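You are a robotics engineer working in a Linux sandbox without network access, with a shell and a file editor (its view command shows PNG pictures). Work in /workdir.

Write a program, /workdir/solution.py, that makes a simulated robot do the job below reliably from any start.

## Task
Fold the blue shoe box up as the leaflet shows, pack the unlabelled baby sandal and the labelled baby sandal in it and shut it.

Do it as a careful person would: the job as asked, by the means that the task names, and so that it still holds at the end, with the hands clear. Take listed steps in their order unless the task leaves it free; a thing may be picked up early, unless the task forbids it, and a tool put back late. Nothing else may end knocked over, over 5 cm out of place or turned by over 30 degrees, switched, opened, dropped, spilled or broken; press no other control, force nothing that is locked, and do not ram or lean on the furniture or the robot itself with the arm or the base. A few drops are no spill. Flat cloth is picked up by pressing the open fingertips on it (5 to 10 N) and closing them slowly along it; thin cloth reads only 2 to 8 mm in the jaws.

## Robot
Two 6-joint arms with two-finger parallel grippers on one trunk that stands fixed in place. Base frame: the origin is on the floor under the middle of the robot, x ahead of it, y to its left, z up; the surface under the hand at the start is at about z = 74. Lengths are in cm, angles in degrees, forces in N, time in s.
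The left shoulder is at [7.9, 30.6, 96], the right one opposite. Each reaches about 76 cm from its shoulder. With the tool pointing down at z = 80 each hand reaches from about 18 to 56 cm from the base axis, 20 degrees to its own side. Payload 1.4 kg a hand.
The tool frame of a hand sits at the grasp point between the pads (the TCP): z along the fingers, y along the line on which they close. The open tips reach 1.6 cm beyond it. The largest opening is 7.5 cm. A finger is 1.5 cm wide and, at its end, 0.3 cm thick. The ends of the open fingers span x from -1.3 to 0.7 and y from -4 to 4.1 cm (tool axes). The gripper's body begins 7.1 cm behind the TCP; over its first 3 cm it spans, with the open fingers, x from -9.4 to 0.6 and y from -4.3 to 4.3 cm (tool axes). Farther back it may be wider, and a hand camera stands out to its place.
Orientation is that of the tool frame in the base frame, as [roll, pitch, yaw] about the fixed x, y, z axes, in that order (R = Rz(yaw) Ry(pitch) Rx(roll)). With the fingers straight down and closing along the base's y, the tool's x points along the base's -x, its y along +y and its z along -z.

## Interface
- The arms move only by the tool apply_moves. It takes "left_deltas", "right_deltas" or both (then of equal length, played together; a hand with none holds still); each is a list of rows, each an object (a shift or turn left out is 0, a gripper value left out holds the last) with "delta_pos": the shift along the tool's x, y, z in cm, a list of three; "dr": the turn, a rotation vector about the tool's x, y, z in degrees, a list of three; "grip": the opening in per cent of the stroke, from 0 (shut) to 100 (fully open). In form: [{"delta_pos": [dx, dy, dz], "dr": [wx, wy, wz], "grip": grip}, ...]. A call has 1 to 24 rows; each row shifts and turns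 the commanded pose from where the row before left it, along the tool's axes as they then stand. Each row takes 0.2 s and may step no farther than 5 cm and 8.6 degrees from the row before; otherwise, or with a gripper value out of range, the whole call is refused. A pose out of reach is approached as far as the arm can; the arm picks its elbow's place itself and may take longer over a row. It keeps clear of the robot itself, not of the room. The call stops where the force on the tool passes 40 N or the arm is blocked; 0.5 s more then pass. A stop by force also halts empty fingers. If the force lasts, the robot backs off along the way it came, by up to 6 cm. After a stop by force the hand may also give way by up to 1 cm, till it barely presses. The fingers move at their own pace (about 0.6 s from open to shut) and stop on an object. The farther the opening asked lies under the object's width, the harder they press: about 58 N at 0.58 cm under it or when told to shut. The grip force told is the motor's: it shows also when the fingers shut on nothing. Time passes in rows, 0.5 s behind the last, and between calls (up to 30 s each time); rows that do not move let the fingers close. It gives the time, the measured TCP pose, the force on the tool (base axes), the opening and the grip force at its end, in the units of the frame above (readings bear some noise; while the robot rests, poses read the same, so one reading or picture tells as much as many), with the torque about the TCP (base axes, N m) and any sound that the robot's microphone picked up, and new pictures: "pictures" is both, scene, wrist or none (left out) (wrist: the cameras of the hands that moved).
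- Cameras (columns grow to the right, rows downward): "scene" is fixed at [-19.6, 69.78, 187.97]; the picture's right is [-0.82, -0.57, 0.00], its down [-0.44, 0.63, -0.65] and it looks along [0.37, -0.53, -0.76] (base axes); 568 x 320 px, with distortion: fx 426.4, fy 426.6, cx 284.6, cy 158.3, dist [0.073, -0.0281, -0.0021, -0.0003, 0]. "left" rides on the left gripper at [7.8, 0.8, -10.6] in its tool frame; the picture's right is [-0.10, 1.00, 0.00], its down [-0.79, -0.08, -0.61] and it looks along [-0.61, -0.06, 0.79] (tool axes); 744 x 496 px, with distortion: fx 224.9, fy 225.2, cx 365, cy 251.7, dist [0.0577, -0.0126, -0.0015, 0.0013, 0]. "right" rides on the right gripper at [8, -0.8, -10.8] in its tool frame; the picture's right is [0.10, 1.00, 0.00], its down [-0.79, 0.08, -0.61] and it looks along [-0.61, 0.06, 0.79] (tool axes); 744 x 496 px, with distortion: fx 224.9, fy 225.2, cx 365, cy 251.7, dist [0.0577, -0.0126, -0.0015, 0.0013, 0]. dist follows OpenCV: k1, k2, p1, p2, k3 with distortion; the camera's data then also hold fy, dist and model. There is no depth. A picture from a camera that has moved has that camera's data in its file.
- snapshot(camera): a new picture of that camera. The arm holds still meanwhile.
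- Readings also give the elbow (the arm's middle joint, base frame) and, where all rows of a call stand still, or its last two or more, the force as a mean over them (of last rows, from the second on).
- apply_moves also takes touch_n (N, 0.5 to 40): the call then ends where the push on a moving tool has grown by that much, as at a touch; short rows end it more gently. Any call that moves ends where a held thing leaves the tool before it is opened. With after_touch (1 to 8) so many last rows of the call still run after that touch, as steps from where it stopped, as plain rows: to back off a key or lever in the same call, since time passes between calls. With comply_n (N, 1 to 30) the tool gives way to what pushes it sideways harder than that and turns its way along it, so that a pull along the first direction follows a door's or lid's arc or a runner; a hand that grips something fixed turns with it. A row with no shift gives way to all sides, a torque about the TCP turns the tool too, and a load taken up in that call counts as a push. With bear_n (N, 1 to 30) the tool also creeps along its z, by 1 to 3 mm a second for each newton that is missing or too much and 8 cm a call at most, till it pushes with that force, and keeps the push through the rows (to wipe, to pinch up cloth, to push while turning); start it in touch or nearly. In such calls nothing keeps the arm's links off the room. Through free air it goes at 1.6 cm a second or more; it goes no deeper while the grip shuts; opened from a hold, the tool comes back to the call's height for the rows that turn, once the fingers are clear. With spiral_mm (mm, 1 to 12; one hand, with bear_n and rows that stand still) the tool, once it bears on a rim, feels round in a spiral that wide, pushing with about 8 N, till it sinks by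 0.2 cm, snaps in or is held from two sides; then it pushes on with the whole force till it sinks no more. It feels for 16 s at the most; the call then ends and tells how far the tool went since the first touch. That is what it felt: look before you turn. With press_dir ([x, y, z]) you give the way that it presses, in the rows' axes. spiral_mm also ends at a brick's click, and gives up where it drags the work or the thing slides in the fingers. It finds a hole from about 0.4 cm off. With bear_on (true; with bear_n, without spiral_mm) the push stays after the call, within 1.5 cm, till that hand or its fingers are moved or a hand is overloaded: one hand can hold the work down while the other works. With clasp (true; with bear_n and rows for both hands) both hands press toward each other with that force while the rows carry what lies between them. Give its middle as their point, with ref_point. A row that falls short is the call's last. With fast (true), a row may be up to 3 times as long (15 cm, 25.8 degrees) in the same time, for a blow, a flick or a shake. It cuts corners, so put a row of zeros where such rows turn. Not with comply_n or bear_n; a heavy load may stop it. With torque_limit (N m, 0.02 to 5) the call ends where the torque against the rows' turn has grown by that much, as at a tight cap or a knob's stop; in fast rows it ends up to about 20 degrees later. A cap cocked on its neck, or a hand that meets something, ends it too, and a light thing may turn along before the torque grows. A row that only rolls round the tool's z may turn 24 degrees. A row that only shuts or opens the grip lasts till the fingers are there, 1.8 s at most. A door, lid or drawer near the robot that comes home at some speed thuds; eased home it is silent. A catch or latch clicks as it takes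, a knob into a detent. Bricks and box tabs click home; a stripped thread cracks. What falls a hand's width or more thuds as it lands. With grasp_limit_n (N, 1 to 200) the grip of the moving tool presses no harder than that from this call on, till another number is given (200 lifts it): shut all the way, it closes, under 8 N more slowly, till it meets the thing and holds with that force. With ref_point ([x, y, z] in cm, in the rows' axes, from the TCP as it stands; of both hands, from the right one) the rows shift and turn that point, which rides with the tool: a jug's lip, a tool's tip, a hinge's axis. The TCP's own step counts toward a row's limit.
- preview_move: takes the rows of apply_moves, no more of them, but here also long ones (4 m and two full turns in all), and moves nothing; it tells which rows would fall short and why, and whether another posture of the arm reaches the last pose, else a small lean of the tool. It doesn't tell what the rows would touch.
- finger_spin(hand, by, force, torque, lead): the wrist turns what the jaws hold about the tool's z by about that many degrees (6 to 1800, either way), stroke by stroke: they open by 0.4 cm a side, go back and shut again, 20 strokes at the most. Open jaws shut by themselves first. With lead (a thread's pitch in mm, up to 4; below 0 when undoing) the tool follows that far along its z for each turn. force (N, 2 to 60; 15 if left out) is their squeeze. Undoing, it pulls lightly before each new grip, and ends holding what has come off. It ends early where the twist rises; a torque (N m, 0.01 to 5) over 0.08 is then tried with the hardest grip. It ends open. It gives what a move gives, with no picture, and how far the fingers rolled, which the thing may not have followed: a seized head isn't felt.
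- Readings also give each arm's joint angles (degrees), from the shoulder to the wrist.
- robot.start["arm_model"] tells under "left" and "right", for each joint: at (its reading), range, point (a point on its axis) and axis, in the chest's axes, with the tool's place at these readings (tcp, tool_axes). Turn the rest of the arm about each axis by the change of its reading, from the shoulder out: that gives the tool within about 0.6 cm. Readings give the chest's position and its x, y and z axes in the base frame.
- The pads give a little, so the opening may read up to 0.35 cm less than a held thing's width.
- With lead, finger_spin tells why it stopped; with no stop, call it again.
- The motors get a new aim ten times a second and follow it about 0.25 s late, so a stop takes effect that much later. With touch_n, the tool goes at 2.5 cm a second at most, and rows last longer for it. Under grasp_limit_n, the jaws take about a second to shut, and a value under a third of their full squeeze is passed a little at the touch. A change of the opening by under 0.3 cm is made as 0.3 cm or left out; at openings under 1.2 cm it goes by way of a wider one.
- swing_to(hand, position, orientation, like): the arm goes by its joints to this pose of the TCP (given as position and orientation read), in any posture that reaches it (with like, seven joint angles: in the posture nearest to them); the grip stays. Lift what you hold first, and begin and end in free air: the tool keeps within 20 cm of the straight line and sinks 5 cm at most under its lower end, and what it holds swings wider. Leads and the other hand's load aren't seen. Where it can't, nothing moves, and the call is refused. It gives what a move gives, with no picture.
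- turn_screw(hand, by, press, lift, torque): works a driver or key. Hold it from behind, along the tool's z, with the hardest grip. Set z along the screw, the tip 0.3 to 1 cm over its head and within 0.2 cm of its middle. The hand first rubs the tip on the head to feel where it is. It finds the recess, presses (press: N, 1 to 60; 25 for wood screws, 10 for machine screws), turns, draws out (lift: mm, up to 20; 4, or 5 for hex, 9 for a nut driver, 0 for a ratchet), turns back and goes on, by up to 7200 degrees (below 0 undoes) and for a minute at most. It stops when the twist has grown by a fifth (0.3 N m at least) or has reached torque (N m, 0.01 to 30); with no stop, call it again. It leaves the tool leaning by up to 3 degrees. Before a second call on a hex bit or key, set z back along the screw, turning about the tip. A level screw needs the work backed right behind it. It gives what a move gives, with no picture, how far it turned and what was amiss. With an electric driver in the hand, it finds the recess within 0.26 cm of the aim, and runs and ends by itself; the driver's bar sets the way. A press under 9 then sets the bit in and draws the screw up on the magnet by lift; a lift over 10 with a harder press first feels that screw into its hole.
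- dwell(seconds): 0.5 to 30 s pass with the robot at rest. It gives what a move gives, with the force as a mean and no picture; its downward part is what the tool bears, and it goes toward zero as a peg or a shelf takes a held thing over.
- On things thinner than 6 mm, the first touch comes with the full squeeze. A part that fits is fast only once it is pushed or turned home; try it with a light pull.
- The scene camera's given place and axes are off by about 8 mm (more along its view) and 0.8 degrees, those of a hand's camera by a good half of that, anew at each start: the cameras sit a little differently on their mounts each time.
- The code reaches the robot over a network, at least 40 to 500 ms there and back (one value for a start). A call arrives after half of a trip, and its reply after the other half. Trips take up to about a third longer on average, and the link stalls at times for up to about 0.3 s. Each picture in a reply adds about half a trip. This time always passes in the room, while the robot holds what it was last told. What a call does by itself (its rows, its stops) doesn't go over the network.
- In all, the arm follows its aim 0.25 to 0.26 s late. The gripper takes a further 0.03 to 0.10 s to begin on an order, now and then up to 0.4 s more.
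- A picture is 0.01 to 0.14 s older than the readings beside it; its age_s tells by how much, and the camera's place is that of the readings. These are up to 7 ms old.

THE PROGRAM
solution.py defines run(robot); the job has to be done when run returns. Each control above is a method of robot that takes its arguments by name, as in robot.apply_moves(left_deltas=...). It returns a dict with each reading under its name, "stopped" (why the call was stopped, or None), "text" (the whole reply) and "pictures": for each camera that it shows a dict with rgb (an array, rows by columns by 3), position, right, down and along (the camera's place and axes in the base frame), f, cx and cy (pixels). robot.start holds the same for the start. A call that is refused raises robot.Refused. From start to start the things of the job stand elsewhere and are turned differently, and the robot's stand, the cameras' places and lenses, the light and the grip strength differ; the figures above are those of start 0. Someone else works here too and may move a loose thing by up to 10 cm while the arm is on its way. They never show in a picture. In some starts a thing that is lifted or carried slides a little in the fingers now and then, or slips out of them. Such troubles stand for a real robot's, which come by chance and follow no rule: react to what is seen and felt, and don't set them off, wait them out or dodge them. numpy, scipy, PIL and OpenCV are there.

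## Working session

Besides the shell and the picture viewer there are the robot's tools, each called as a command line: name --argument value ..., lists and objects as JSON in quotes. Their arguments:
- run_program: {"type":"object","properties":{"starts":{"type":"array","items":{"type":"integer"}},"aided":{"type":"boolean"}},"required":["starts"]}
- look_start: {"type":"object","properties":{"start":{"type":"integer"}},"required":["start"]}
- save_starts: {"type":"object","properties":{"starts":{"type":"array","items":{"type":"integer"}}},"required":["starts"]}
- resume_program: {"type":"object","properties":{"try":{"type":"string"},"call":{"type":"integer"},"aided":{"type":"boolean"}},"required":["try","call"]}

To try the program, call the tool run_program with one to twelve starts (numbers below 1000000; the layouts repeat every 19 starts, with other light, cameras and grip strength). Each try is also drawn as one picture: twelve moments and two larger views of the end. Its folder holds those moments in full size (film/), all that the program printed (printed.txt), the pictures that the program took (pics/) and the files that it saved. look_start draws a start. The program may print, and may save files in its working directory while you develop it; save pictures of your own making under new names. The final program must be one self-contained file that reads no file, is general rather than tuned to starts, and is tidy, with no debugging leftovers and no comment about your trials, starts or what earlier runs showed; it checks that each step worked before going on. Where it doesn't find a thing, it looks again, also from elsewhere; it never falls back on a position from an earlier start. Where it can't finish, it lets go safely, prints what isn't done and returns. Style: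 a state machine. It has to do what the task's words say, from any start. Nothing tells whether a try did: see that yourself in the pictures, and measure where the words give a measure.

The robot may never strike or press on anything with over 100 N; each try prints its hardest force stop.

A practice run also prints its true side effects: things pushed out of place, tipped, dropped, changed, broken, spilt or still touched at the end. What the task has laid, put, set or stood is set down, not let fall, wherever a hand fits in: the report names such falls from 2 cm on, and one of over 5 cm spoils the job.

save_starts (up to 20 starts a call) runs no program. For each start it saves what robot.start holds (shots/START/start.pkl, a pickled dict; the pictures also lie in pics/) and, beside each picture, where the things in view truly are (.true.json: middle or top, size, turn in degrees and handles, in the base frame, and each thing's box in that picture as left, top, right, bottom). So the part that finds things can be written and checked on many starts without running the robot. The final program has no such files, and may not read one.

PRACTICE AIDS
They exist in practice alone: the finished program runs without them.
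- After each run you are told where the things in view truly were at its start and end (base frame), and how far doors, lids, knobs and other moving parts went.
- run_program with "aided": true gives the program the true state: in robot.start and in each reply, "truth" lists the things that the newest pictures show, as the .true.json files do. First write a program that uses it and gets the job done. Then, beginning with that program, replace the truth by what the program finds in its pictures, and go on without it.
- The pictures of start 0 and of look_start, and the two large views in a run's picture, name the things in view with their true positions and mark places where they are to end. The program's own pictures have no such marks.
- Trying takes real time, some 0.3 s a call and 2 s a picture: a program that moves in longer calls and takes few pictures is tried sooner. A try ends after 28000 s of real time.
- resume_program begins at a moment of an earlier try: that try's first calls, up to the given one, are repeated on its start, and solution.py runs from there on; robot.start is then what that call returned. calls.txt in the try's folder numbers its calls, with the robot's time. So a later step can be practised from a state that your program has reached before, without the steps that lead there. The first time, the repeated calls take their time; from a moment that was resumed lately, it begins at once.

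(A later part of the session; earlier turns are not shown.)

```bash
cd /workdir && cat s/z_dev.py; cat lg.sh; ls runs/085_start1 runs/085_start1/pics | head -30; tail -42 runs/085_start1/log.txt | cut -c1-260
```

```text
# ---------------------------------------------------------------- development only
import pickle, base64, sys, traceback, zlib
np.set_printoptions(precision=1, suppress=True, linewidth=170)
_LOG = open('log.txt', 'w')
def log(*a):
    _LOG.write(' '.join(str(x) for x in a) + '\n'); _LOG.flush()
def fmt(v): return '(' + ' '.join('%.1f' % x for x in v) + ')'
def short(k): return ''.join(w[0] for w in k.split()).upper() if k not in ('far wing', 'flap') else {'far wing': 'FWi', 'flap': 'FL'}[k]
def fang(A): return ' '.join('%s=%.0f' % (short(k), v) for k, v in A.items() if abs(v) > 1.9)
class Halt(Exception): pass
class Spy:
    def __init__(s, robot):
        s.r = robot; s.start = robot.start; s.Refused = robot.Refused; s.things = {}; s.n = 0; s.time = 0; s.absorb(robot.start)
    def absorb(s, r):
        s.last = r; s.time = r.get('time', s.time)
        for t in r.get('truth', []): s.things[t['name']] = t
        if r.get('stopped') or any('reach' in k for k in r): log('!! STOP', r['time'], r['stopped'], [str(r[k])[-160:] for k in r if 'reach' in k], where())
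        for k in r if 'time' in r else ():
            if not k.startswith(('left_', 'right_', 'chest', 'stop', 'left joints', 'right joints')) and k not in ('time', 'stopped', 'text', 'pictures', 'truth', 'arm_model'): log('!! KEY', r.get('time'), k, str(r[k])[:110], where(1))
        return r
    def __getattr__(s, name):
        def call(**k):
            s.n += 1
            return s.absorb(getattr(s.r, name)(**k))
        return call
def where(n=3):
    f = sys._getframe(); o = []
    while f:
        if isinstance(f.f_locals.get('self'), Job) and f.f_code.co_name != 'work': o.append(f.f_code.co_name + ':' + str(f.f_lineno))
        f = f.f_back
    return '<'.join(o[:n])
def plain(x):
    if isinstance(x, Camera): return ('CAM', x.__dict__)
    if type(x) in (list, tuple): return type(x)(plain(v) for v in x)
    if type(x) is dict: return {k: plain(v) for k, v in x.items()}
    return x
def rich(x):
    if type(x) is tuple and len(x) == 2 and type(x[0]) is str and x[0] == 'CAM': return Camera(**x[1])
    if type(x) in (list, tuple): return type(x)(rich(v) for v in x)
    if type(x) is dict: return {k: rich(v) for k, v in x.items()}
    return x
class Dev(Job):
    limit, until, troubles, k, c, count, state = 3, None, 0, 0, 0, 0, None
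    def true_angles(s):
        A = {}
        for n, t in s.arms.robot.things.items():
            if 'now' in t and 'shoe box' in n:
                n = n.replace('blue shoe box ', '').replace('lid ', '')
                a, b = ('far', 'near') if s.arms.mirrored else ('near', 'far')
                A[n.replace('left', a).replace('right', b)] = t['now']
        return A
    def true_box(s):
        b = s.arms.robot.things.get('blue shoe box')
        if b is None: return None
        x, y, z = b['centre']
        return vec(x, -y, wrap(180 - b['yaw']), b['tilt']) if s.arms.mirrored else vec(x, y, b['yaw'], b['tilt'])
    def true_sandals(s):
        m = -1 if s.arms.mirrored else 1
        return ' '.join(n[0].upper() + fmt([t['centre'][0], m * t['centre'][1], t['centre'][2] - 74, wrap(m * (t['yaw'] + 90), 180), t.get('tilt', 0)]) for n, t in s.arms.robot.things.items() if n.endswith('baby sandal'))
    def note(s, tag, hand=None, point=TIP, every=1, sandals=False):
        s.count += 1
        if s.count % every: return
        a = s.arms; t = s.true_box(); o = ['##', tag, a.robot.time]
        if hand:
            p, R = a.true_pose(hand, a.sent[hand])
            o += [hand[0], fmt(a.at(hand, point) - 74 * UP if sandals else s.box.local(a.at(hand, point))), 'lag', fmt(s.box.axes.T @ (p + R @ point - a.at(hand, point))), 'w', a.width[hand]]
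        log(*o, '' if t is None else fmt(t), s.true_sandals() if sandals else fang(s.true_angles()))
        if tag.startswith('TROUBLE'):
            log('   at', ' < '.join('%s:%d' % (f.name, f.lineno) for f in traceback.extract_tb(sys.exc_info()[2])[::-1][:5]))
            if not DRY: s.arms.picture('scene')
            s.troubles += 1
            if s.troubles >= s.limit: raise Halt()
    def view(s, hand):
        v = Job.view(s, hand)
        if not DRY:
            s.k += 1
            pickle.dump(dict(hand=hand, rgb=v.rgb, cam=v.camera.__dict__, box=dict(s.box.__dict__), true=s.true_box(), angles=s.true_angles(), things=s.arms.robot.things, mirrored=s.arms.mirrored,
                             pose={h: (s.arms.at(h, 0 * TIP), s.arms.axes(h), s.arms.width[h]) for h in SIDE}, time=s.arms.robot.time, where=where()), open('view%03d.pkl' % s.k, 'wb'))
        return v
    def seen(s, hand, fit, angles, scans):
        t, T = s.true_box(), s.true_angles(); s.pending = ['look', s.k, hand[0], s.arms.robot.time, '%d/%d e%.1f' % (getattr(fit, 'count', 0), getattr(fit, 'wrong', 0), getattr(fit, 'error', 9)), '' if fit.good else 'BAD']
        s.pending += [fang({k: v for k, v in angles.items() if any(k in g[0] for g in scans)})] if type(scans) is tuple else [] if scans is None else [' '.join('%.2f%s' % (a, fmt(b)) for a, b in scans)]
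        s.pending += ['| dA', fang({k: angles[k] - T[k] for k in T if abs(angles[k] - T[k]) > 4})] if T else []
        if not fit.good: log(*s.pending, '' if t is None else fmt(t)); s.pending = None
    def adopt(s, hand, view, fit):
        Job.adopt(s, hand, view, fit); t = s.true_box()
        log(*s.pending, 'box', fmt(s.box.place), '' if t is None else 'err ' + fmt(s.box.place - t[:3]))
    def survey(s):
        try: Job.survey(s)
        finally:
            c = s.calibration; t = s.true_box()
            log('calib', len(c.views), getattr(c, 'residuals', None), '%.2f' % c.table, fmt(s.box.place), '' if t is None else 'err ' + fmt(s.box.place - t[:3]))
    def save(s, name, lost=False):
        if isinstance(name, State):
            s.state = name.name; name = name.name.lower()
            if s.until == s.state: s.until = None; s.save(name); raise Halt()
        s.c += 1; name = '%s%d' % (name, s.c)
        log('CHECKPOINT', name, s.arms.robot.time, 'lost' * lost)
        c = dict(s.calibration.__dict__); c['brightest'] = {h: b.copy() for h, b in (c['brightest'] or {}).items()}
        for b in c['brightest'].values(): b[:190] = 0; b[340:] = 0; b[:, :230] = 0; b[:, 520:] = 0
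        if len(c['places']) > 1 and s.state != 'LAY_OUT': c['brightest'] = {}
        rest = {k: v for k, v in s.__dict__.items() if k in ('held', 'tray', 'taken', 'state', 'c') or k not in ('arms', 'calibration', 'box', 'pending', 'k', 'count', 'troubles', 'limit', 'until')}
        pickle.dump(dict(arms={k: v for k, v in s.arms.__dict__.items() if k not in ('robot', 'reply', 'read', 'width')}, cal=plain(c), box=s.box.__dict__, rest=rest, things=s.arms.robot.things, time=s.arms.robot.time, lost=lost), open(name + '.ck', 'wb'))
    def load(s, robot, d):
        s.arms = Arms(robot); s.arms.__dict__.update(d['arms']); s.arms.take(robot.start); s.__dict__.update(d['rest'])
        robot.things = {**d['things'], **robot.things}; robot.time = d['time']
        s.calibration = Calibration.__new__(Calibration); s.calibration.__dict__.update(rich(d['cal']))
        s.box = Box(0, 0, 0, 74); s.box.__dict__.update(d['box'])
DRY = None
def run(robot):
    robot = Spy(robot)
    if STATE: j = Dev.__new__(Dev); j.load(robot, pickle.loads(zlib.decompress(base64.b64decode(STATE))))
    else: j = Dev(robot); j.state = 'SEARCH'
    globals()['JOB'] = j
    try: main(j); log('END', robot.time, robot.n, 'calls', j.troubles, 'troubles', fang(j.true_angles()))
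    except Halt: log('HALT', robot.time, fang(j.true_angles()))
    except Exception:
        log('!! EXC', traceback.format_exc()[-700:])
        if DRY: raise
#!/bin/bash
# lg.sh RUN regex width lines
for d in /workdir/runs/$1*/; do echo "== $(basename $d) $(date +%T)"; grep -E "${2:-.}" $d/log.txt | grep -vE "KEY.* (stop|joints allow)" | sed -E 's/ (IW|WT|FW|NS|FS|NFE|FFE|NBE|FBE)=(8[6-9]|9[0-2])\b//g; s/; the commanded pose is now the measured one//; s/-0\.0\b/0/g; s/\( /(/g' | cut -c1-${3:-200} | head -${4:-70}; done
runs/085_start1:
ajar_far5.ck
ajar_front10.ck
ajar_near7.ck
back12.ck
calibrate2.ck
calls.txt
ears8.ck
far_side4.ck
film
film.png
flap14.ck
front9.ck
lay_out3.ck
log.txt
near_side6.ck
pack15.ck
pics
printed.txt
rolled11.ck
search1.ck
shut16.ck
shut17.ck
shut18.ck
solution.py
view001.pkl
view002.pkl
view003.pkl
view004.pkl
view005.pkl
CHECKPOINT shut16 854.8 
look 57 l 857.9 401/11 e0.7  BW=29 | dA NBE=6 WT=11 IW=-10 FWi=4 FBE=4 box (42.8 -12.3 -22.5) err (0.4 0.3 0.5)
look 58 r 863.9 223/24 e1.0   | dA NBE=6 WT=11 IW=-10 FWi=4 FBE=4 box (42.4 -13.0 -22.6) err (0.0 -0.4 0.4)
## half 875.6 l (-4.5 2.7 14.6) lag (0.4 -0.5 0.8) w 0.0 (42.3 -13.1 -23.0 0.0) NS=89 NFE=90 NBE=90 FW=90 BW=90 WT=79 FL=68 IW=100 NW=86 FWi=86 L=40 FFE=90 FBE=86 FS=89
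## lowered 879.3 l (-4.5 0.9 12.9) lag (0.4 -0.4 0.7) w 0.0 (42.2 -13.2 -22.0 0.0) NS=89 NFE=90 NBE=90 FW=90 BW=90 WT=79 FL=68 IW=100 NW=87 FWi=87 L=53 FFE=90 FBE=90 FS=89
look 59 r 879.3 268/24 e0.8   | dA WT=11 IW=-10 box (42.1 -13.2 -21.7) err (-0.1 0.0 0.3)
## before 53 67 881.0 r (-0.2 -9.5 16.3) lag (0.2 0.1 -0.2) w 3.98 (42.2 -13.2 -22.0 0.0) NS=89 NFE=90 NBE=90 FW=90 BW=90 WT=79 FL=68 IW=100 NW=87 FWi=87 L=53 FFE=90 FBE=90 FS=89
## folded 883.8 r (-0.1 -5.6 12.0) lag (0.2 0.4 0.0) w 3.98 (42.3 -13.1 -22.0 0.0) NS=89 NFE=90 NBE=89 FW=90 BW=85 WT=79 FL=110 IW=100 NW=87 FWi=87 L=60 FFE=90 FBE=90 FS=89
## tucked 886.8 r (-0.3 -7.2 7.7) lag (0.4 0.6 0.5) w 3.98 (42.2 -13.1 -22.0 0.0) NS=89 NFE=90 NBE=90 FW=90 BW=88 WT=79 FL=109 IW=100 NW=88 FWi=88 L=79 FFE=90 FBE=90 FS=89
## pressed 895.7 l (-4.6 -1.2 6.5) lag (0.1 0.1 -1.2) w 0.0 (42.2 -13.1 -21.0 0.0) NS=90 NFE=90 NBE=93 FW=90 BW=90 WT=79 FL=88 IW=101 NW=88 FWi=88 L=92 FFE=90 FBE=90 FS=90
look 60 l 902.4 448/1 e0.8  BW=96 L=84 FL=97 | dA BW=6 WT=11 FL=8 IW=-11 L=-8 box (42.4 -13.0 -21.4) err (0.2 0.1 -0.4)
## TROUBLE SHUT: the lid does not stay shut 907.5 (42.2 -13.1 -21.0 0.0) NS=90 NFE=90 NBE=90 FW=90 BW=90 WT=79 FL=88 IW=101 NW=88 FWi=88 L=92 FFE=90 FBE=90 FS=90
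   at require:23 < shut:1831 < work:1867
CHECKPOINT shut17 915.1 lost
look 61 r 917.8 373/31 e0.5  0.91(44.0 -14.0 -24.0) 0.89(42.0 -14.0 72.0) 0.89(42.0 -14.0 72.0) | dA NBE=-4 WT=11 FL=8 IW=-11 FBE=-7 FS=4 box (42.5 -13.2 -20.9) err (0.3 -0.1 0.1)
look 62 l 926.2 378/96 e0.8  BW=67 | dA BW=-23 WT=11 FL=8 IW=-11 L=-92 box (42.3 -12.6 -20.9) err (0.1 0.5 0.1)
look 63 r 934.6 202/32 e1.0   | dA BW=-23 WT=11 FL=8 IW=-11 L=-92 box (42.2 -13.5 -20.3) err (0.0 -0.4 0.7)
## half 944.2 l (-4.0 2.2 15.9) lag (-0.1 -0.0 -0.5) w 0.0 (42.2 -13.1 -21.0 0.0) NS=90 NFE=90 NBE=90 FW=90 BW=90 WT=79 FL=88 IW=101 NW=88 FWi=88 L=92 FFE=90 FBE=90 FS=90
## lowered 947.8 l (-3.9 0.5 13.9) lag (-0.2 -0.0 -0.2) w 0.0 (42.2 -13.1 -21.0 0.0) NS=90 NFE=90 NBE=90 FW=90 BW=90 WT=79 FL=88 IW=101 NW=88 FWi=88 L=92 FFE=90 FBE=90 FS=90
look 64 r 947.8 231/89 e1.1   | dA WT=11 FL=8 IW=-11 L=-40 box (42.1 -13.3 -20.5) err (-0.1 -0.2 0.5)
## before 52 68 949.5 r (0.1 -9.2 16.9) lag (-0.1 0.1 -0.4) w 3.98 (42.2 -13.1 -21.0 0.0) NS=90 NFE=90 NBE=90 FW=90 BW=90 WT=79 FL=88 IW=101 NW=88 FWi=88 L=92 FFE=90 FBE=90 FS=90
## folded 952.3 r (0.3 -5.2 12.5) lag (-0.2 0.1 -0.3) w 3.98 (42.2 -13.1 -21.0 0.0) NS=90 NFE=90 NBE=90 FW=90 BW=90 WT=79 FL=88 IW=101 NW=88 FWi=88 L=92 FFE=90 FBE=90 FS=90
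## tucked 955.5 r (0.2 -6.6 8.3) lag (-0.1 0.0 -0.1) w 3.98 (42.2 -13.1 -21.0 0.0) NS=90 NFE=90 NBE=90 FW=90 BW=90 WT=79 FL=88 IW=101 NW=88 FWi=88 L=92 FFE=90 FBE=90 FS=90
## pressed 964.5 l (-4.1 -1.4 6.6) lag (-0.4 0.3 -1.3) w 0.0 (42.2 -13.1 -21.0 0.0) NS=90 NFE=90 NBE=90 FW=90 BW=90 WT=79 FL=88 IW=101 NW=88 FWi=88 L=92 FFE=90 FBE=90 FS=90
look 65 l 970.8 454/1 e0.8  BW=97 L=84 FL=83 | dA BW=7 WT=11 FL=-6 IW=-11 L=-9 box (42.4 -13.0 -21.0) err (0.2 0.1 0.0)
## TROUBLE SHUT: the lid does not stay shut 975.8 (42.2 -13.1 -21.0 0.0) NS=90 NFE=90 NBE=90 FW=90 BW=90 WT=79 FL=88 IW=101 NW=88 FWi=88 L=92 FFE=90 FBE=90 FS=90
   at require:23 < shut:1831 < work:1867
CHECKPOINT shut18 983.2 lost
look 66 r 985.9 424/19 e0.8  0.91(42.0 -12.0 -18.0) 0.90(42.0 -12.0 -24.0) | dA WT=11 FL=-14 IW=-11 FBE=-6 FS=7 box (42.4 -13.2 -20.9) err (0.2 -0.1 0.1)
look 67 l 992.8 388/88 e0.8  BW=67 | dA BW=-23 WT=11 FL=-5 IW=-11 L=-92 box (42.4 -12.6 -20.9) err (0.2 0.5 0.1)
look 68 r 1000.9 204/26 e1.0   | dA BW=-23 WT=11 FL=-5 IW=-11 L=-92 box (42.2 -13.5 -20.3) err (0.0 -0.4 0.7)
## half 1010.5 l (-4.0 2.3 15.9) lag (-0.1 -0.1 -0.4) w 0.0 (42.2 -13.1 -21.0 0.0) NS=90 NFE=90 NBE=90 FW=90 BW=90 WT=79 FL=88 IW=101 NW=88 FWi=88 L=92 FFE=90 FBE=90 FS=90
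## lowered 1014.1 l (-4.1 0.6 14.2) lag (-0.1 -0.1 -0.5) w 0.0 (42.2 -13.1 -21.0 0.0) NS=90 NFE=90 NBE=90 FW=90 BW=90 WT=79 FL=88 IW=101 NW=88 FWi=88 L=92 FFE=90 FBE=90 FS=90
look 69 r 1014.1 219/96 e1.0   | dA WT=11 FL=-5 IW=-11 L=-40 box (42.1 -13.4 -20.6) err (-0.1 -0.3 0.4)
## before 51 68 1015.7 r (0.2 -8.9 17.3) lag (-0.2 0.0 -0.4) w 3.98 (42.2 -13.1 -21.0 0.0) NS=90 NFE=90 NBE=90 FW=90 BW=90 WT=79 FL=88 IW=101 NW=88 FWi=88 L=92 FFE=90 FBE=90 FS=90
## folded 1018.5 r (0.1 -5.0 12.9) lag (-0.1 0.1 -0.3) w 3.98 (42.2 -13.1 -21.0 0.0) NS=90 NFE=90 NBE=90 FW=90 BW=90 WT=79 FL=88 IW=101 NW=88 FWi=88 L=92 FFE=90 FBE=90 FS=90
## tucked 1021.9 r (0.3 -6.5 8.3) lag (-0.2 -0.0 -0.2) w 3.98 (42.2 -13.1 -21.0 0.0) NS=90 NFE=90 NBE=90 FW=90 BW=90 WT=79 FL=88 IW=101 NW=88 FWi=88 L=92 FFE=90 FBE=90 FS=90
## pressed 1030.9 l (-4.5 -1.4 6.6) lag (-0.0 0.3 -1.3) w 0.0 (42.2 -13.1 -21.0 0.0) NS=90 NFE=90 NBE=90 FW=90 BW=90 WT=79 FL=88 IW=101 NW=88 FWi=88 L=92 FFE=90 FBE=90 FS=90
look 70 l 1037.3 457/2 e0.8  BW=97 L=83 FL=83 | dA BW=7 WT=11 FL=-5 IW=-11 L=-9 box (42.4 -13.0 -20.9) err (0.2 0.2 0.1)
## TROUBLE SHUT: the lid does not stay shut 1042.3 (42.2 -13.2 -21.0 0.0) NS=90 NFE=90 NBE=90 FW=90 BW=90 WT=79 FL=88 IW=101 NW=88 FWi=88 L=92 FFE=90 FBE=90 FS=90
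   at require:23 < shut:1831 < work:1867
HALT 1042.3 NS=90 NFE=90 NBE=90 FW=90 BW=90 WT=79 FL=88 IW=101 NW=88 FWi=88 L=92 FFE=90 FBE=90 FS=90
```

View /workdir/runs/085_start1/film.png

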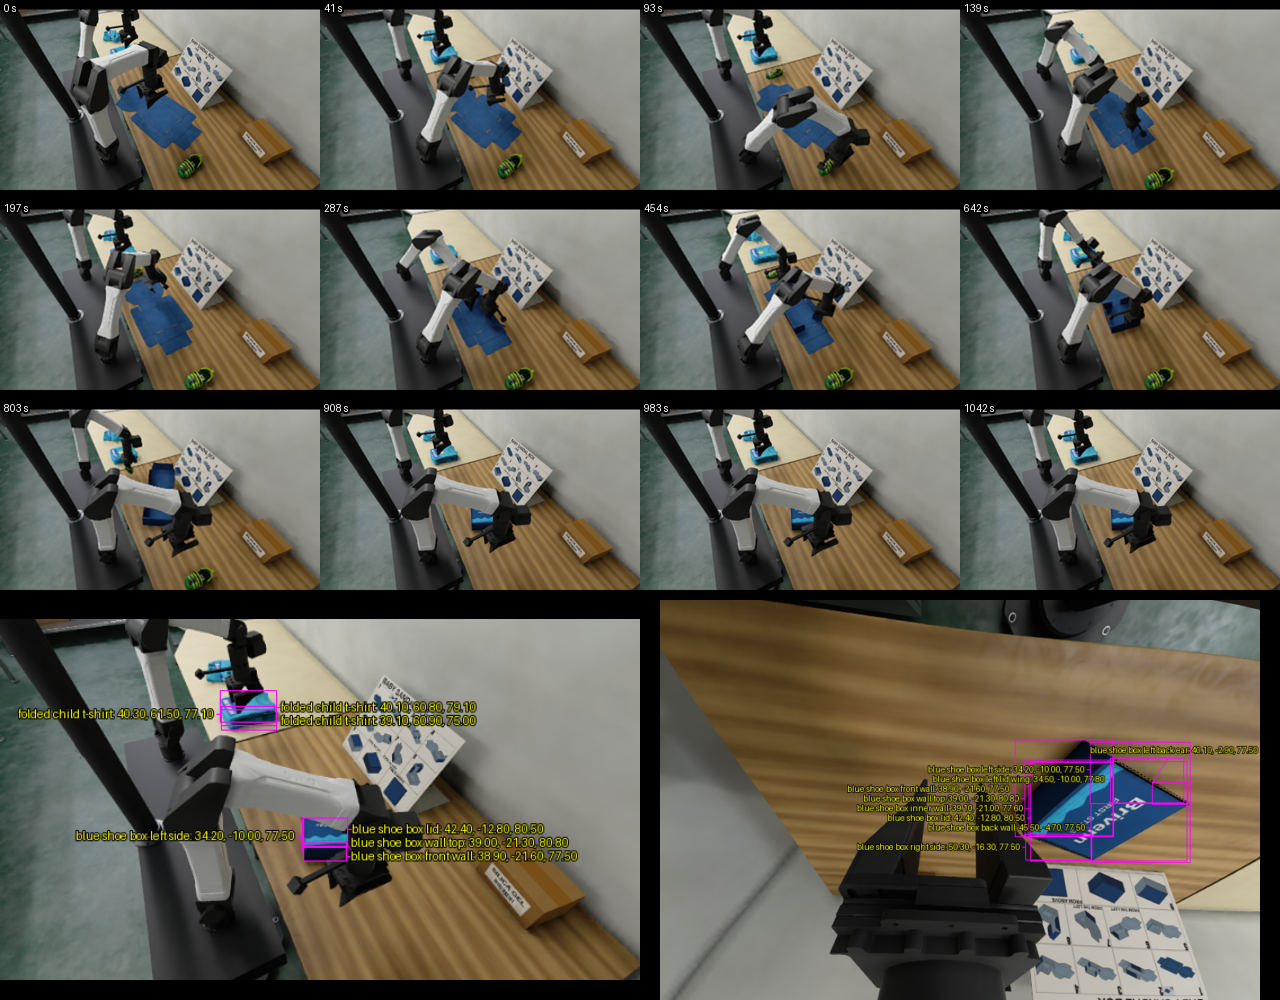

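```bash
cd /workdir && grep -E "## (roll|lock|lifted)|click" runs/085_start1/log.txt | grep -v "U(" | sed -E 's/ (NS|FS|NBE|FBE|NFE|FFE)=-?[0-9]+//g' | cut -c1-170 | tail -14; for r in 072_start0 077_start8 077_start6 078* 079* 080*; do echo == $r; grep -E "## lock|click" runs/$r*/log.txt | sed -E 's/ (NS|FS|NBE|FBE|NFE|FFE)=-?[0-9]+//g' | cut -c1-150 | tail -7; done 2>/dev/null
```

```text
## lifted 570.5 r (-4.2 -16.4 9.1) lag (-0.1 0.3 0.3) w 0.0 (37.6 -12.1 4.0 0.0) FW=47 WT=7 IW=7
## roll 48 35 571.5 r (-4.1 -13.8 10.2) lag (-0.0 0.3 0.1) w 1.99 (37.6 -12.1 4.0 0.0) FW=61 WT=8 IW=7
## roll 82 35 574.5 r (-4.1 -7.6 11.1) lag (0.0 0.6 0.3) w 7.45 (37.6 -12.1 4.0 0.0) FW=91 WT=11 IW=10
## roll 87 68 577.4 r (-4.0 -4.7 9.1) lag (-0.1 0.2 -0.4) w 7.49 (37.6 -12.1 4.0 0.0) FW=92 WT=46 IW=14
## roll 87 104 580.4 r (-4.0 -4.3 7.0) lag (-0.1 0.1 -1.3) w 6.75 (37.6 -12.1 4.0 0.0) FW=92 WT=38 IW=53
## roll 88 140 583.4 r (-4.0 -4.9 6.0) lag (0.0 -0.1 -2.9) w 4.33 (37.6 -12.1 4.0 0.0) FW=91 WT=15 IW=91
## lock 3 592.2 r (-4.6 -7.9 4.1) lag (-0.9 -0.4 -0.1) w 2.96 (37.5 -12.0 4.0 0.0) FW=89 WT=36 IW=110
## lock 1.6 601.9 r (-4.7 -8.4 3.9) lag (-0.7 0.1 -0.5) w 1.6 (37.4 -12.0 4.0 0.0) FW=90 WT=44 IW=121
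## lock 0 603.7 r (-4.8 -8.7 3.9) lag (-0.7 0.4 -0.5) w 0.66 (37.4 -12.0 4.0 0.0) FW=90 WT=55 IW=125
## lock 1.05 606.3 r (-5.5 -8.7 2.5) lag (-3.9 -0.2 -3.8) w 0.97 (37.4 -12.0 4.0 0.0) FW=90 WT=71 IW=106
## lock 0 611.5 r (-5.5 -8.8 2.5) lag (-4.0 -0.1 -3.7) w 0.74 (37.4 -12.0 4.0 0.0) FW=90 WT=73 IW=108
!! KEY 612.9 heard click, click lock_front:1347
## lock 1.05 612.9 r (-5.5 -8.8 2.4) lag (-4.0 -0.1 -3.6) w 1.01 (37.4 -12.0 4.0 0.0) FW=90 WT=83 IW=96
## lock 3 614.7 r (-5.7 -8.6 3.5) lag (0.3 0.3 0.4) w 3.04 (37.4 -12.0 4.0 0.0) FW=90 WT=83 IW=96
== 072_start0
== 077_start8
## lock over 560.5 r (-3.8 -7.8 4.2) lag (-1.6 -0.4 -0.2) w 3.04 (38.6 -11.8 3.0 0.0) FW=89 WT=34 IW=108
## lock on 564.2 r (-5.0 -8.3 2.3) lag (-4.5 -0.7 -3.6) w 1.69 (38.6 -11.8 3.0 0.0) FW=90 WT=54 IW=114
## lock waited 570.0 r (-5.0 -8.7 2.1) lag (-4.5 -0.4 -3.4) w 1.58 (38.6 -11.8 3.0 0.0) FW=90 WT=71 IW=104
## lock pinch 571.9 r (-5.0 -8.8 2.1) lag (-4.5 -0.3 -3.4) w 0.74 (38.6 -11.8 3.0 0.0) FW=90 WT=73 IW=108
!! KEY 573.6 heard click, click lock_front:1331
## lock open 573.6 r (-5.0 -8.9 2.0) lag (-4.4 -0.1 -3.3) w 2.02 (38.6 -11.8 3.0 0.0) FW=90 WT=85 IW=94
## lock off 575.2 r (-5.1 -8.6 3.6) lag (-0.3 0.3 0.3) w 3.02 (38.6 -11.8 3.0 0.0) FW=90 WT=86 IW=93
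== 077_start6
## lock over 736.2 r (-5.6 -8.3 3.6) lag (0.2 -0.0 0.4) w 3.0 (37.3 -12.8 0.0 0.0) IW=97 WT=60 FW=89
## lock on 739.7 r (-6.1 -8.7 2.7) lag (-3.3 -0.4 -3.8) w 1.6 (37.3 -12.8 0.0 0.0) IW=106 WT=70 FW=90
## lock waited 745.6 r (-6.0 -8.7 2.7) lag (-3.3 -0.4 -3.8) w 1.6 (37.3 -12.8 0.0 0.0) IW=106 WT=70 FW=90
## lock pinch 747.4 r (-6.0 -8.7 2.7) lag (-3.3 -0.3 -3.8) w 0.72 (37.3 -12.8 0.0 0.0) IW=108 WT=72 FW=90
!! KEY 749.3 heard click, click lock_front:1331
## lock open 749.3 r (-6.1 -8.9 2.5) lag (-3.3 -0.2 -3.6) w 2.01 (37.3 -12.8 0.0 0.0) IW=91 WT=89 FW=90
## lock off 751.0 r (-5.8 -8.6 3.7) lag (0.4 0.3 0.3) w 3.04 (37.3 -12.8 0.0 0.0) IW=91 WT=89 FW=90
== 078*
## lock 0 793.2 r (-4.8 -8.7 3.7) lag (-0.6 0.4 -0.3) w 0.7 (36.5 -12.7 -3.0 0.0) IW=110 WT=70 FW=90
!! KEY 795.8 heard click, click lock_front:1338
## lock 1.05 795.8 r (-5.7 -8.8 2.2) lag (-3.5 -0.4 -3.1) w 1.06 (36.5 -12.7 -3.0 0.0) IW=90 WT=89 FW=90
## lock waited 799.4 r (-5.7 -8.8 2.1) lag (-3.5 -0.4 -3.1) w 1.06 (36.5 -12.7 -3.0 0.0) IW=90 WT=90 FW=90
## lock 0 800.9 r (-5.7 -8.9 2.2) lag (-3.5 -0.3 -3.1) w 0.74 (36.5 -12.7 -3.0 0.0) IW=90 WT=91 FW=90
## lock 1.05 802.3 r (-5.7 -8.9 2.1) lag (-3.5 -0.3 -3.1) w 1.04 (36.5 -12.7 -3.0 0.0) IW=89 WT=91 FW=90
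## lock 3 804.1 r (-5.7 -8.5 3.6) lag (0.3 0.2 0.4) w 3.04 (36.5 -12.7 -3.0 0.0) IW=89 WT=91 FW=90
== 079*
== 080*
```

```bash
cd /workdir && f(){ sed -E 's/ (NS|FS|NBE|FBE|NFE|FFE|FW|IW|WT|NW|FWi)=-?[0-9]+//g; s/-0\.0\b/0/g' | cut -c1-210; }; echo 3; sed -n '/CHECKPOINT pack/,$p' runs/085_start3/log.txt | f | head -60
```

```text
3
CHECKPOINT pack15 900.4 
look 45 r 904.9 263/9 e0.7   | dA box (39.4 -9.4 -29.8) err (-0.5 -0.6 0.2)
## contents [] 904.9 r (39.2 -8.9 15.4) lag (-0.1 -0.2 -0.2) w 7.49 (39.9 -8.8 -30.0 0.0) U(38.3 34.0 2.6 1.0 0.0) L(41.0 -51.7 2.6 -2.0 0.0)
## sandal [37.9 33.9 74.2] 0 a69 918.0 l (37.2 34.4 13.4) lag (0.6 -0.3 -0.7) w 7.44 (39.9 -8.8 -30.0 0.0) U(38.3 34.0 2.6 1.0 0.0) L(41.0 -51.7 2.6 -2.0 0.0)
## around 922.9 l (37.4 34.8 4.1) lag (0.9 -0.6 -2.0) w 7.44 (39.9 -8.8 -30.0 0.0) U(44.7 30.9 2.5 0.0 1.0) L(41.0 -51.7 2.6 -2.0 0.0)
## TROUBLE PACK: the fingers landed on a sandal 922.9 (39.9 -8.8 -30.0 0.0) BW=29 FL=69
   at require:23 < lift:1520 < stow:1590 < pack:1810 < work:1867
CHECKPOINT pack16 934.1 lost
look 49 r 938.3 383/21 e0.7  0.85(40.0 -8.0 -36.0) 0.85(42.0 -6.0 -30.0) 0.43(40.0 -8.0 72.0) | dA BW=-5 box (39.4 -9.1 -30.0) err (-0.5 -0.3 0)
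look 50 r 949.5 259/4 e0.7   | dA BW=-5 box (39.5 -9.5 -29.9) err (-0.4 -0.7 0.1)
## contents [] 949.5 r (39.4 -9.1 15.3) lag (0.1 0 -0.1) w 7.49 (39.9 -8.8 -30.0 0.0) U(44.7 30.9 2.6 0.0 0.0) L(41.0 -51.7 2.6 -2.0 0.0)
## sandal [44.3 30.8 74.2] -1 a69 962.3 l (44.2 30.8 12.6) lag (0.0 0.1 0.1) w 7.44 (39.9 -8.8 -30.0 0.0) U(44.7 30.9 2.6 0.0 0.0) L(41.0 -51.7 2.6 -2.0 0.0)
## around 966.9 l (44.4 30.8 2.3) lag (0 -0.1 -0.3) w 7.44 (39.9 -8.8 -30.0 0.0) U(44.7 30.9 2.6 0.0 0.0) L(41.0 -51.7 2.6 -2.0 0.0)
## lifted 972.7 l (44.1 30.7 10.3) lag (0.1 0.1 0.4) w 4.39 (39.9 -8.8 -30.0 0.0) U(44.6 30.9 10.6 -1.0 1.0) L(41.0 -51.7 2.6 -2.0 0.0)
look 54 l 982.9 267/16 e0.7   | dA box (39.6 -8.9 -30.0) err (-0.3 -0.1 0.0)
## down 987.1 l (41.7 -5.8 2.6) lag (-0.6 0.2 -1.2) w 4.39 (39.7 -8.7 -30.0 0.0) U(41.9 -5.6 2.9 -29.0 1.0) L(41.0 -51.7 2.6 -2.0 0.0)
look 55 r 999.5 266/5 e0.7   | dA box (39.4 -9.5 -30.1) err (-0.3 -0.8 -0.1)
## contents [('(0.1 4.6 0.0)', 173, 92)] 999.5 r (39.6 -8.9 15.4) lag (0.1 0 -0.1) w 7.49 (39.7 -8.7 -30.0 0.0) U(41.9 -5.4 2.9 -30.0 0.0) L(41.0 -51.7 2.6 -2.0 0.0)
## sandal [ 39.7 -52.   74.2] 181 a80 1012.3 r (39.6 -52.0 12.5) lag (0.2 -0.1 0.2) w 7.49 (39.7 -8.7 -30.0 0.0) U(41.9 -5.4 2.9 -30.0 0.0) L(41.0 -51.7 2.6 -2.0 0.0)
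## around 1017.0 r (39.8 -52.1 2.5) lag (-0.2 0.0 -0.4) w 7.49 (39.7 -8.7 -30.0 0.0) U(41.9 -5.4 2.9 -30.0 0.0) L(41.0 -51.7 2.6 -2.0 0.0)
## lifted 1022.4 r (39.6 -51.9 10.3) lag (0.1 0 0.4) w 4.46 (39.7 -8.7 -30.0 0.0) U(41.9 -5.4 2.9 -30.0 0.0) L(40.8 -52.0 10.7 -3.0 1.0)
look 59 r 1026.6 247/19 e0.7   | dA box (39.1 -9.2 -30.0) err (-0.6 -0.5 0)
## down 1030.7 r (37.8 -11.8 2.3) lag (-0.2 -0.3 -0.5) w 4.46 (39.7 -8.7 -30.0 0.0) U(41.9 -5.4 2.9 -30.0 0.0) L(38.5 -11.9 2.9 -33.0 1.0)
look 60 r 1041.5 263/5 e0.7   | dA box (39.2 -9.3 -29.9) err (-0.5 -0.6 0.1)
## contents [('(0.9 0.1 0.0)', 95, 200)] 1041.5 r (39.3 -9.2 15.4) lag (-0.1 0.0 -0.1) w 7.46 (39.7 -8.7 -30.0 0.0) U(41.9 -5.4 2.9 -30.0 0.0) L(38.4 -11.9 2.9 -31.0 0.0)
CHECKPOINT shut17 1041.5 
look 61 l 1045.2 388/18 e0.7  BW=27 | dA box (39.4 -8.8 -30.0) err (-0.3 -0.1 0)
look 62 r 1052.2 217/29 e1.0   | dA box (39.2 -9.5 -30.1) err (-0.5 -0.8 -0.1)
## half 1064.7 l (-4.0 2.2 15.7) lag (0 0.0 -0.2) w 0.0 (39.5 -9.4 -30.0 0.0) BW=25 FL=71
## lowered 1069.1 l (-4.1 0.4 13.9) lag (0.1 0.1 -0.2) w 0.0 (39.5 -9.4 -30.0 0.0) BW=25 FL=71
look 63 r 1069.1 246/114 e0.9   | dA BW=65 L=54 box (38.8 -9.7 -30.2) err (-0.7 -0.3 -0.2)
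## before 50 68 1071.9 r (0.2 -8.9 17.1) lag (-0.2 0.1 -0.2) w 3.96 (39.5 -9.4 -30.0 0.0) BW=25 FL=71
## folded 1075.1 r (0.2 -5.1 12.8) lag (0.1 0.2 0.1) w 3.96 (39.5 -9.4 -30.0 0.0) BW=25 FL=71
## tucked 1079.0 r (0.5 -6.4 8.6) lag (-0.1 0 -0.1) w 3.96 (39.5 -9.4 -30.0 0.0) BW=25 FL=71
## pressed 1089.4 l (-4.4 -1.3 5.9) lag (0.0 0 -0.2) w 0.0 (39.5 -9.4 -30.0 0.0) BW=25 FL=71
look 64 l 1097.2 409/10 e0.8  BW=24 FL=70 | dA box (39.4 -9.7 -30.3) err (-0.1 -0.3 -0.3)
## TROUBLE SHUT: the lid does not stay shut 1102.8 (39.5 -9.4 -30.0 0.0) BW=25 FL=71
   at require:23 < shut:1831 < work:1867
CHECKPOINT shut18 1113.8 lost
look 65 r 1117.8 306/27 e0.7  0.75(40.0 -10.0 -30.0) 0.60(38.0 -8.0 -36.0) 0.20(40.0 -8.0 72.0) | dA BW=-5 box (38.9 -9.8 -30.1) err (-0.6 -0.4 -0.1)
look 66 l 1127.0 384/17 e0.7  BW=25 | dA box (39.2 -9.5 -30.2) err (-0.3 -0.1 -0.2)
look 67 r 1134.5 222/26 e1.0   | dA box (38.8 -10.0 -30.1) err (-0.7 -0.6 -0.1)
## half 1148.3 l (-3.9 2.2 16.0) lag (-0.1 -0.1 -0.5) w 0.0 (39.2 -9.8 -29.0 0.0) BW=90 FL=71 L=37
## lowered 1152.7 l (-4.0 0.6 14.3) lag (-0.1 -0.1 -0.6) w 0.0 (39.2 -9.9 -29.0 0.0) BW=90 FL=71 L=49
look 68 r 1152.7 255/41 e0.8   | dA box (38.5 -10.1 -29.9) err (-0.7 -0.2 -0.9)
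## before 49 68 1155.3 r (0 -8.5 17.7) lag (0.0 0 -0.2) w 3.96 (39.2 -9.9 -29.0 0.0) BW=90 FL=71 L=49
## folded 1158.5 r (0 -5.0 13.3) lag (0.2 0.3 0.0) w 3.96 (39.2 -9.9 -29.0 0.0) BW=88 FL=113 L=52
## tucked 1162.6 r (0.1 -7.0 8.1) lag (0.3 0.5 0.4) w 3.96 (39.2 -9.8 -29.0 0.0) BW=89 FL=112 L=75
## pressed 1172.9 l (-3.9 -1.7 7.0) lag (-0.5 0.5 -1.3) w 0.0 (39.2 -9.7 -29.0 0.0) BW=89 FL=88 L=92
look 69 l 1180.8 427/17 e0.7  BW=98 L=83 FL=101 | dA BW=9 FL=13 L=-9 box (39.0 -9.9 -29.1) err (-0.2 -0.2 -0.1)
## TROUBLE SHUT: the lid does not stay shut 1186.3 (39.2 -9.7 -29.0 0.0) BW=89 FL=88 L=92
   at require:23 < shut:1831 < work:1867
HALT 1186.3 BW=89 FL=88 L=92
```

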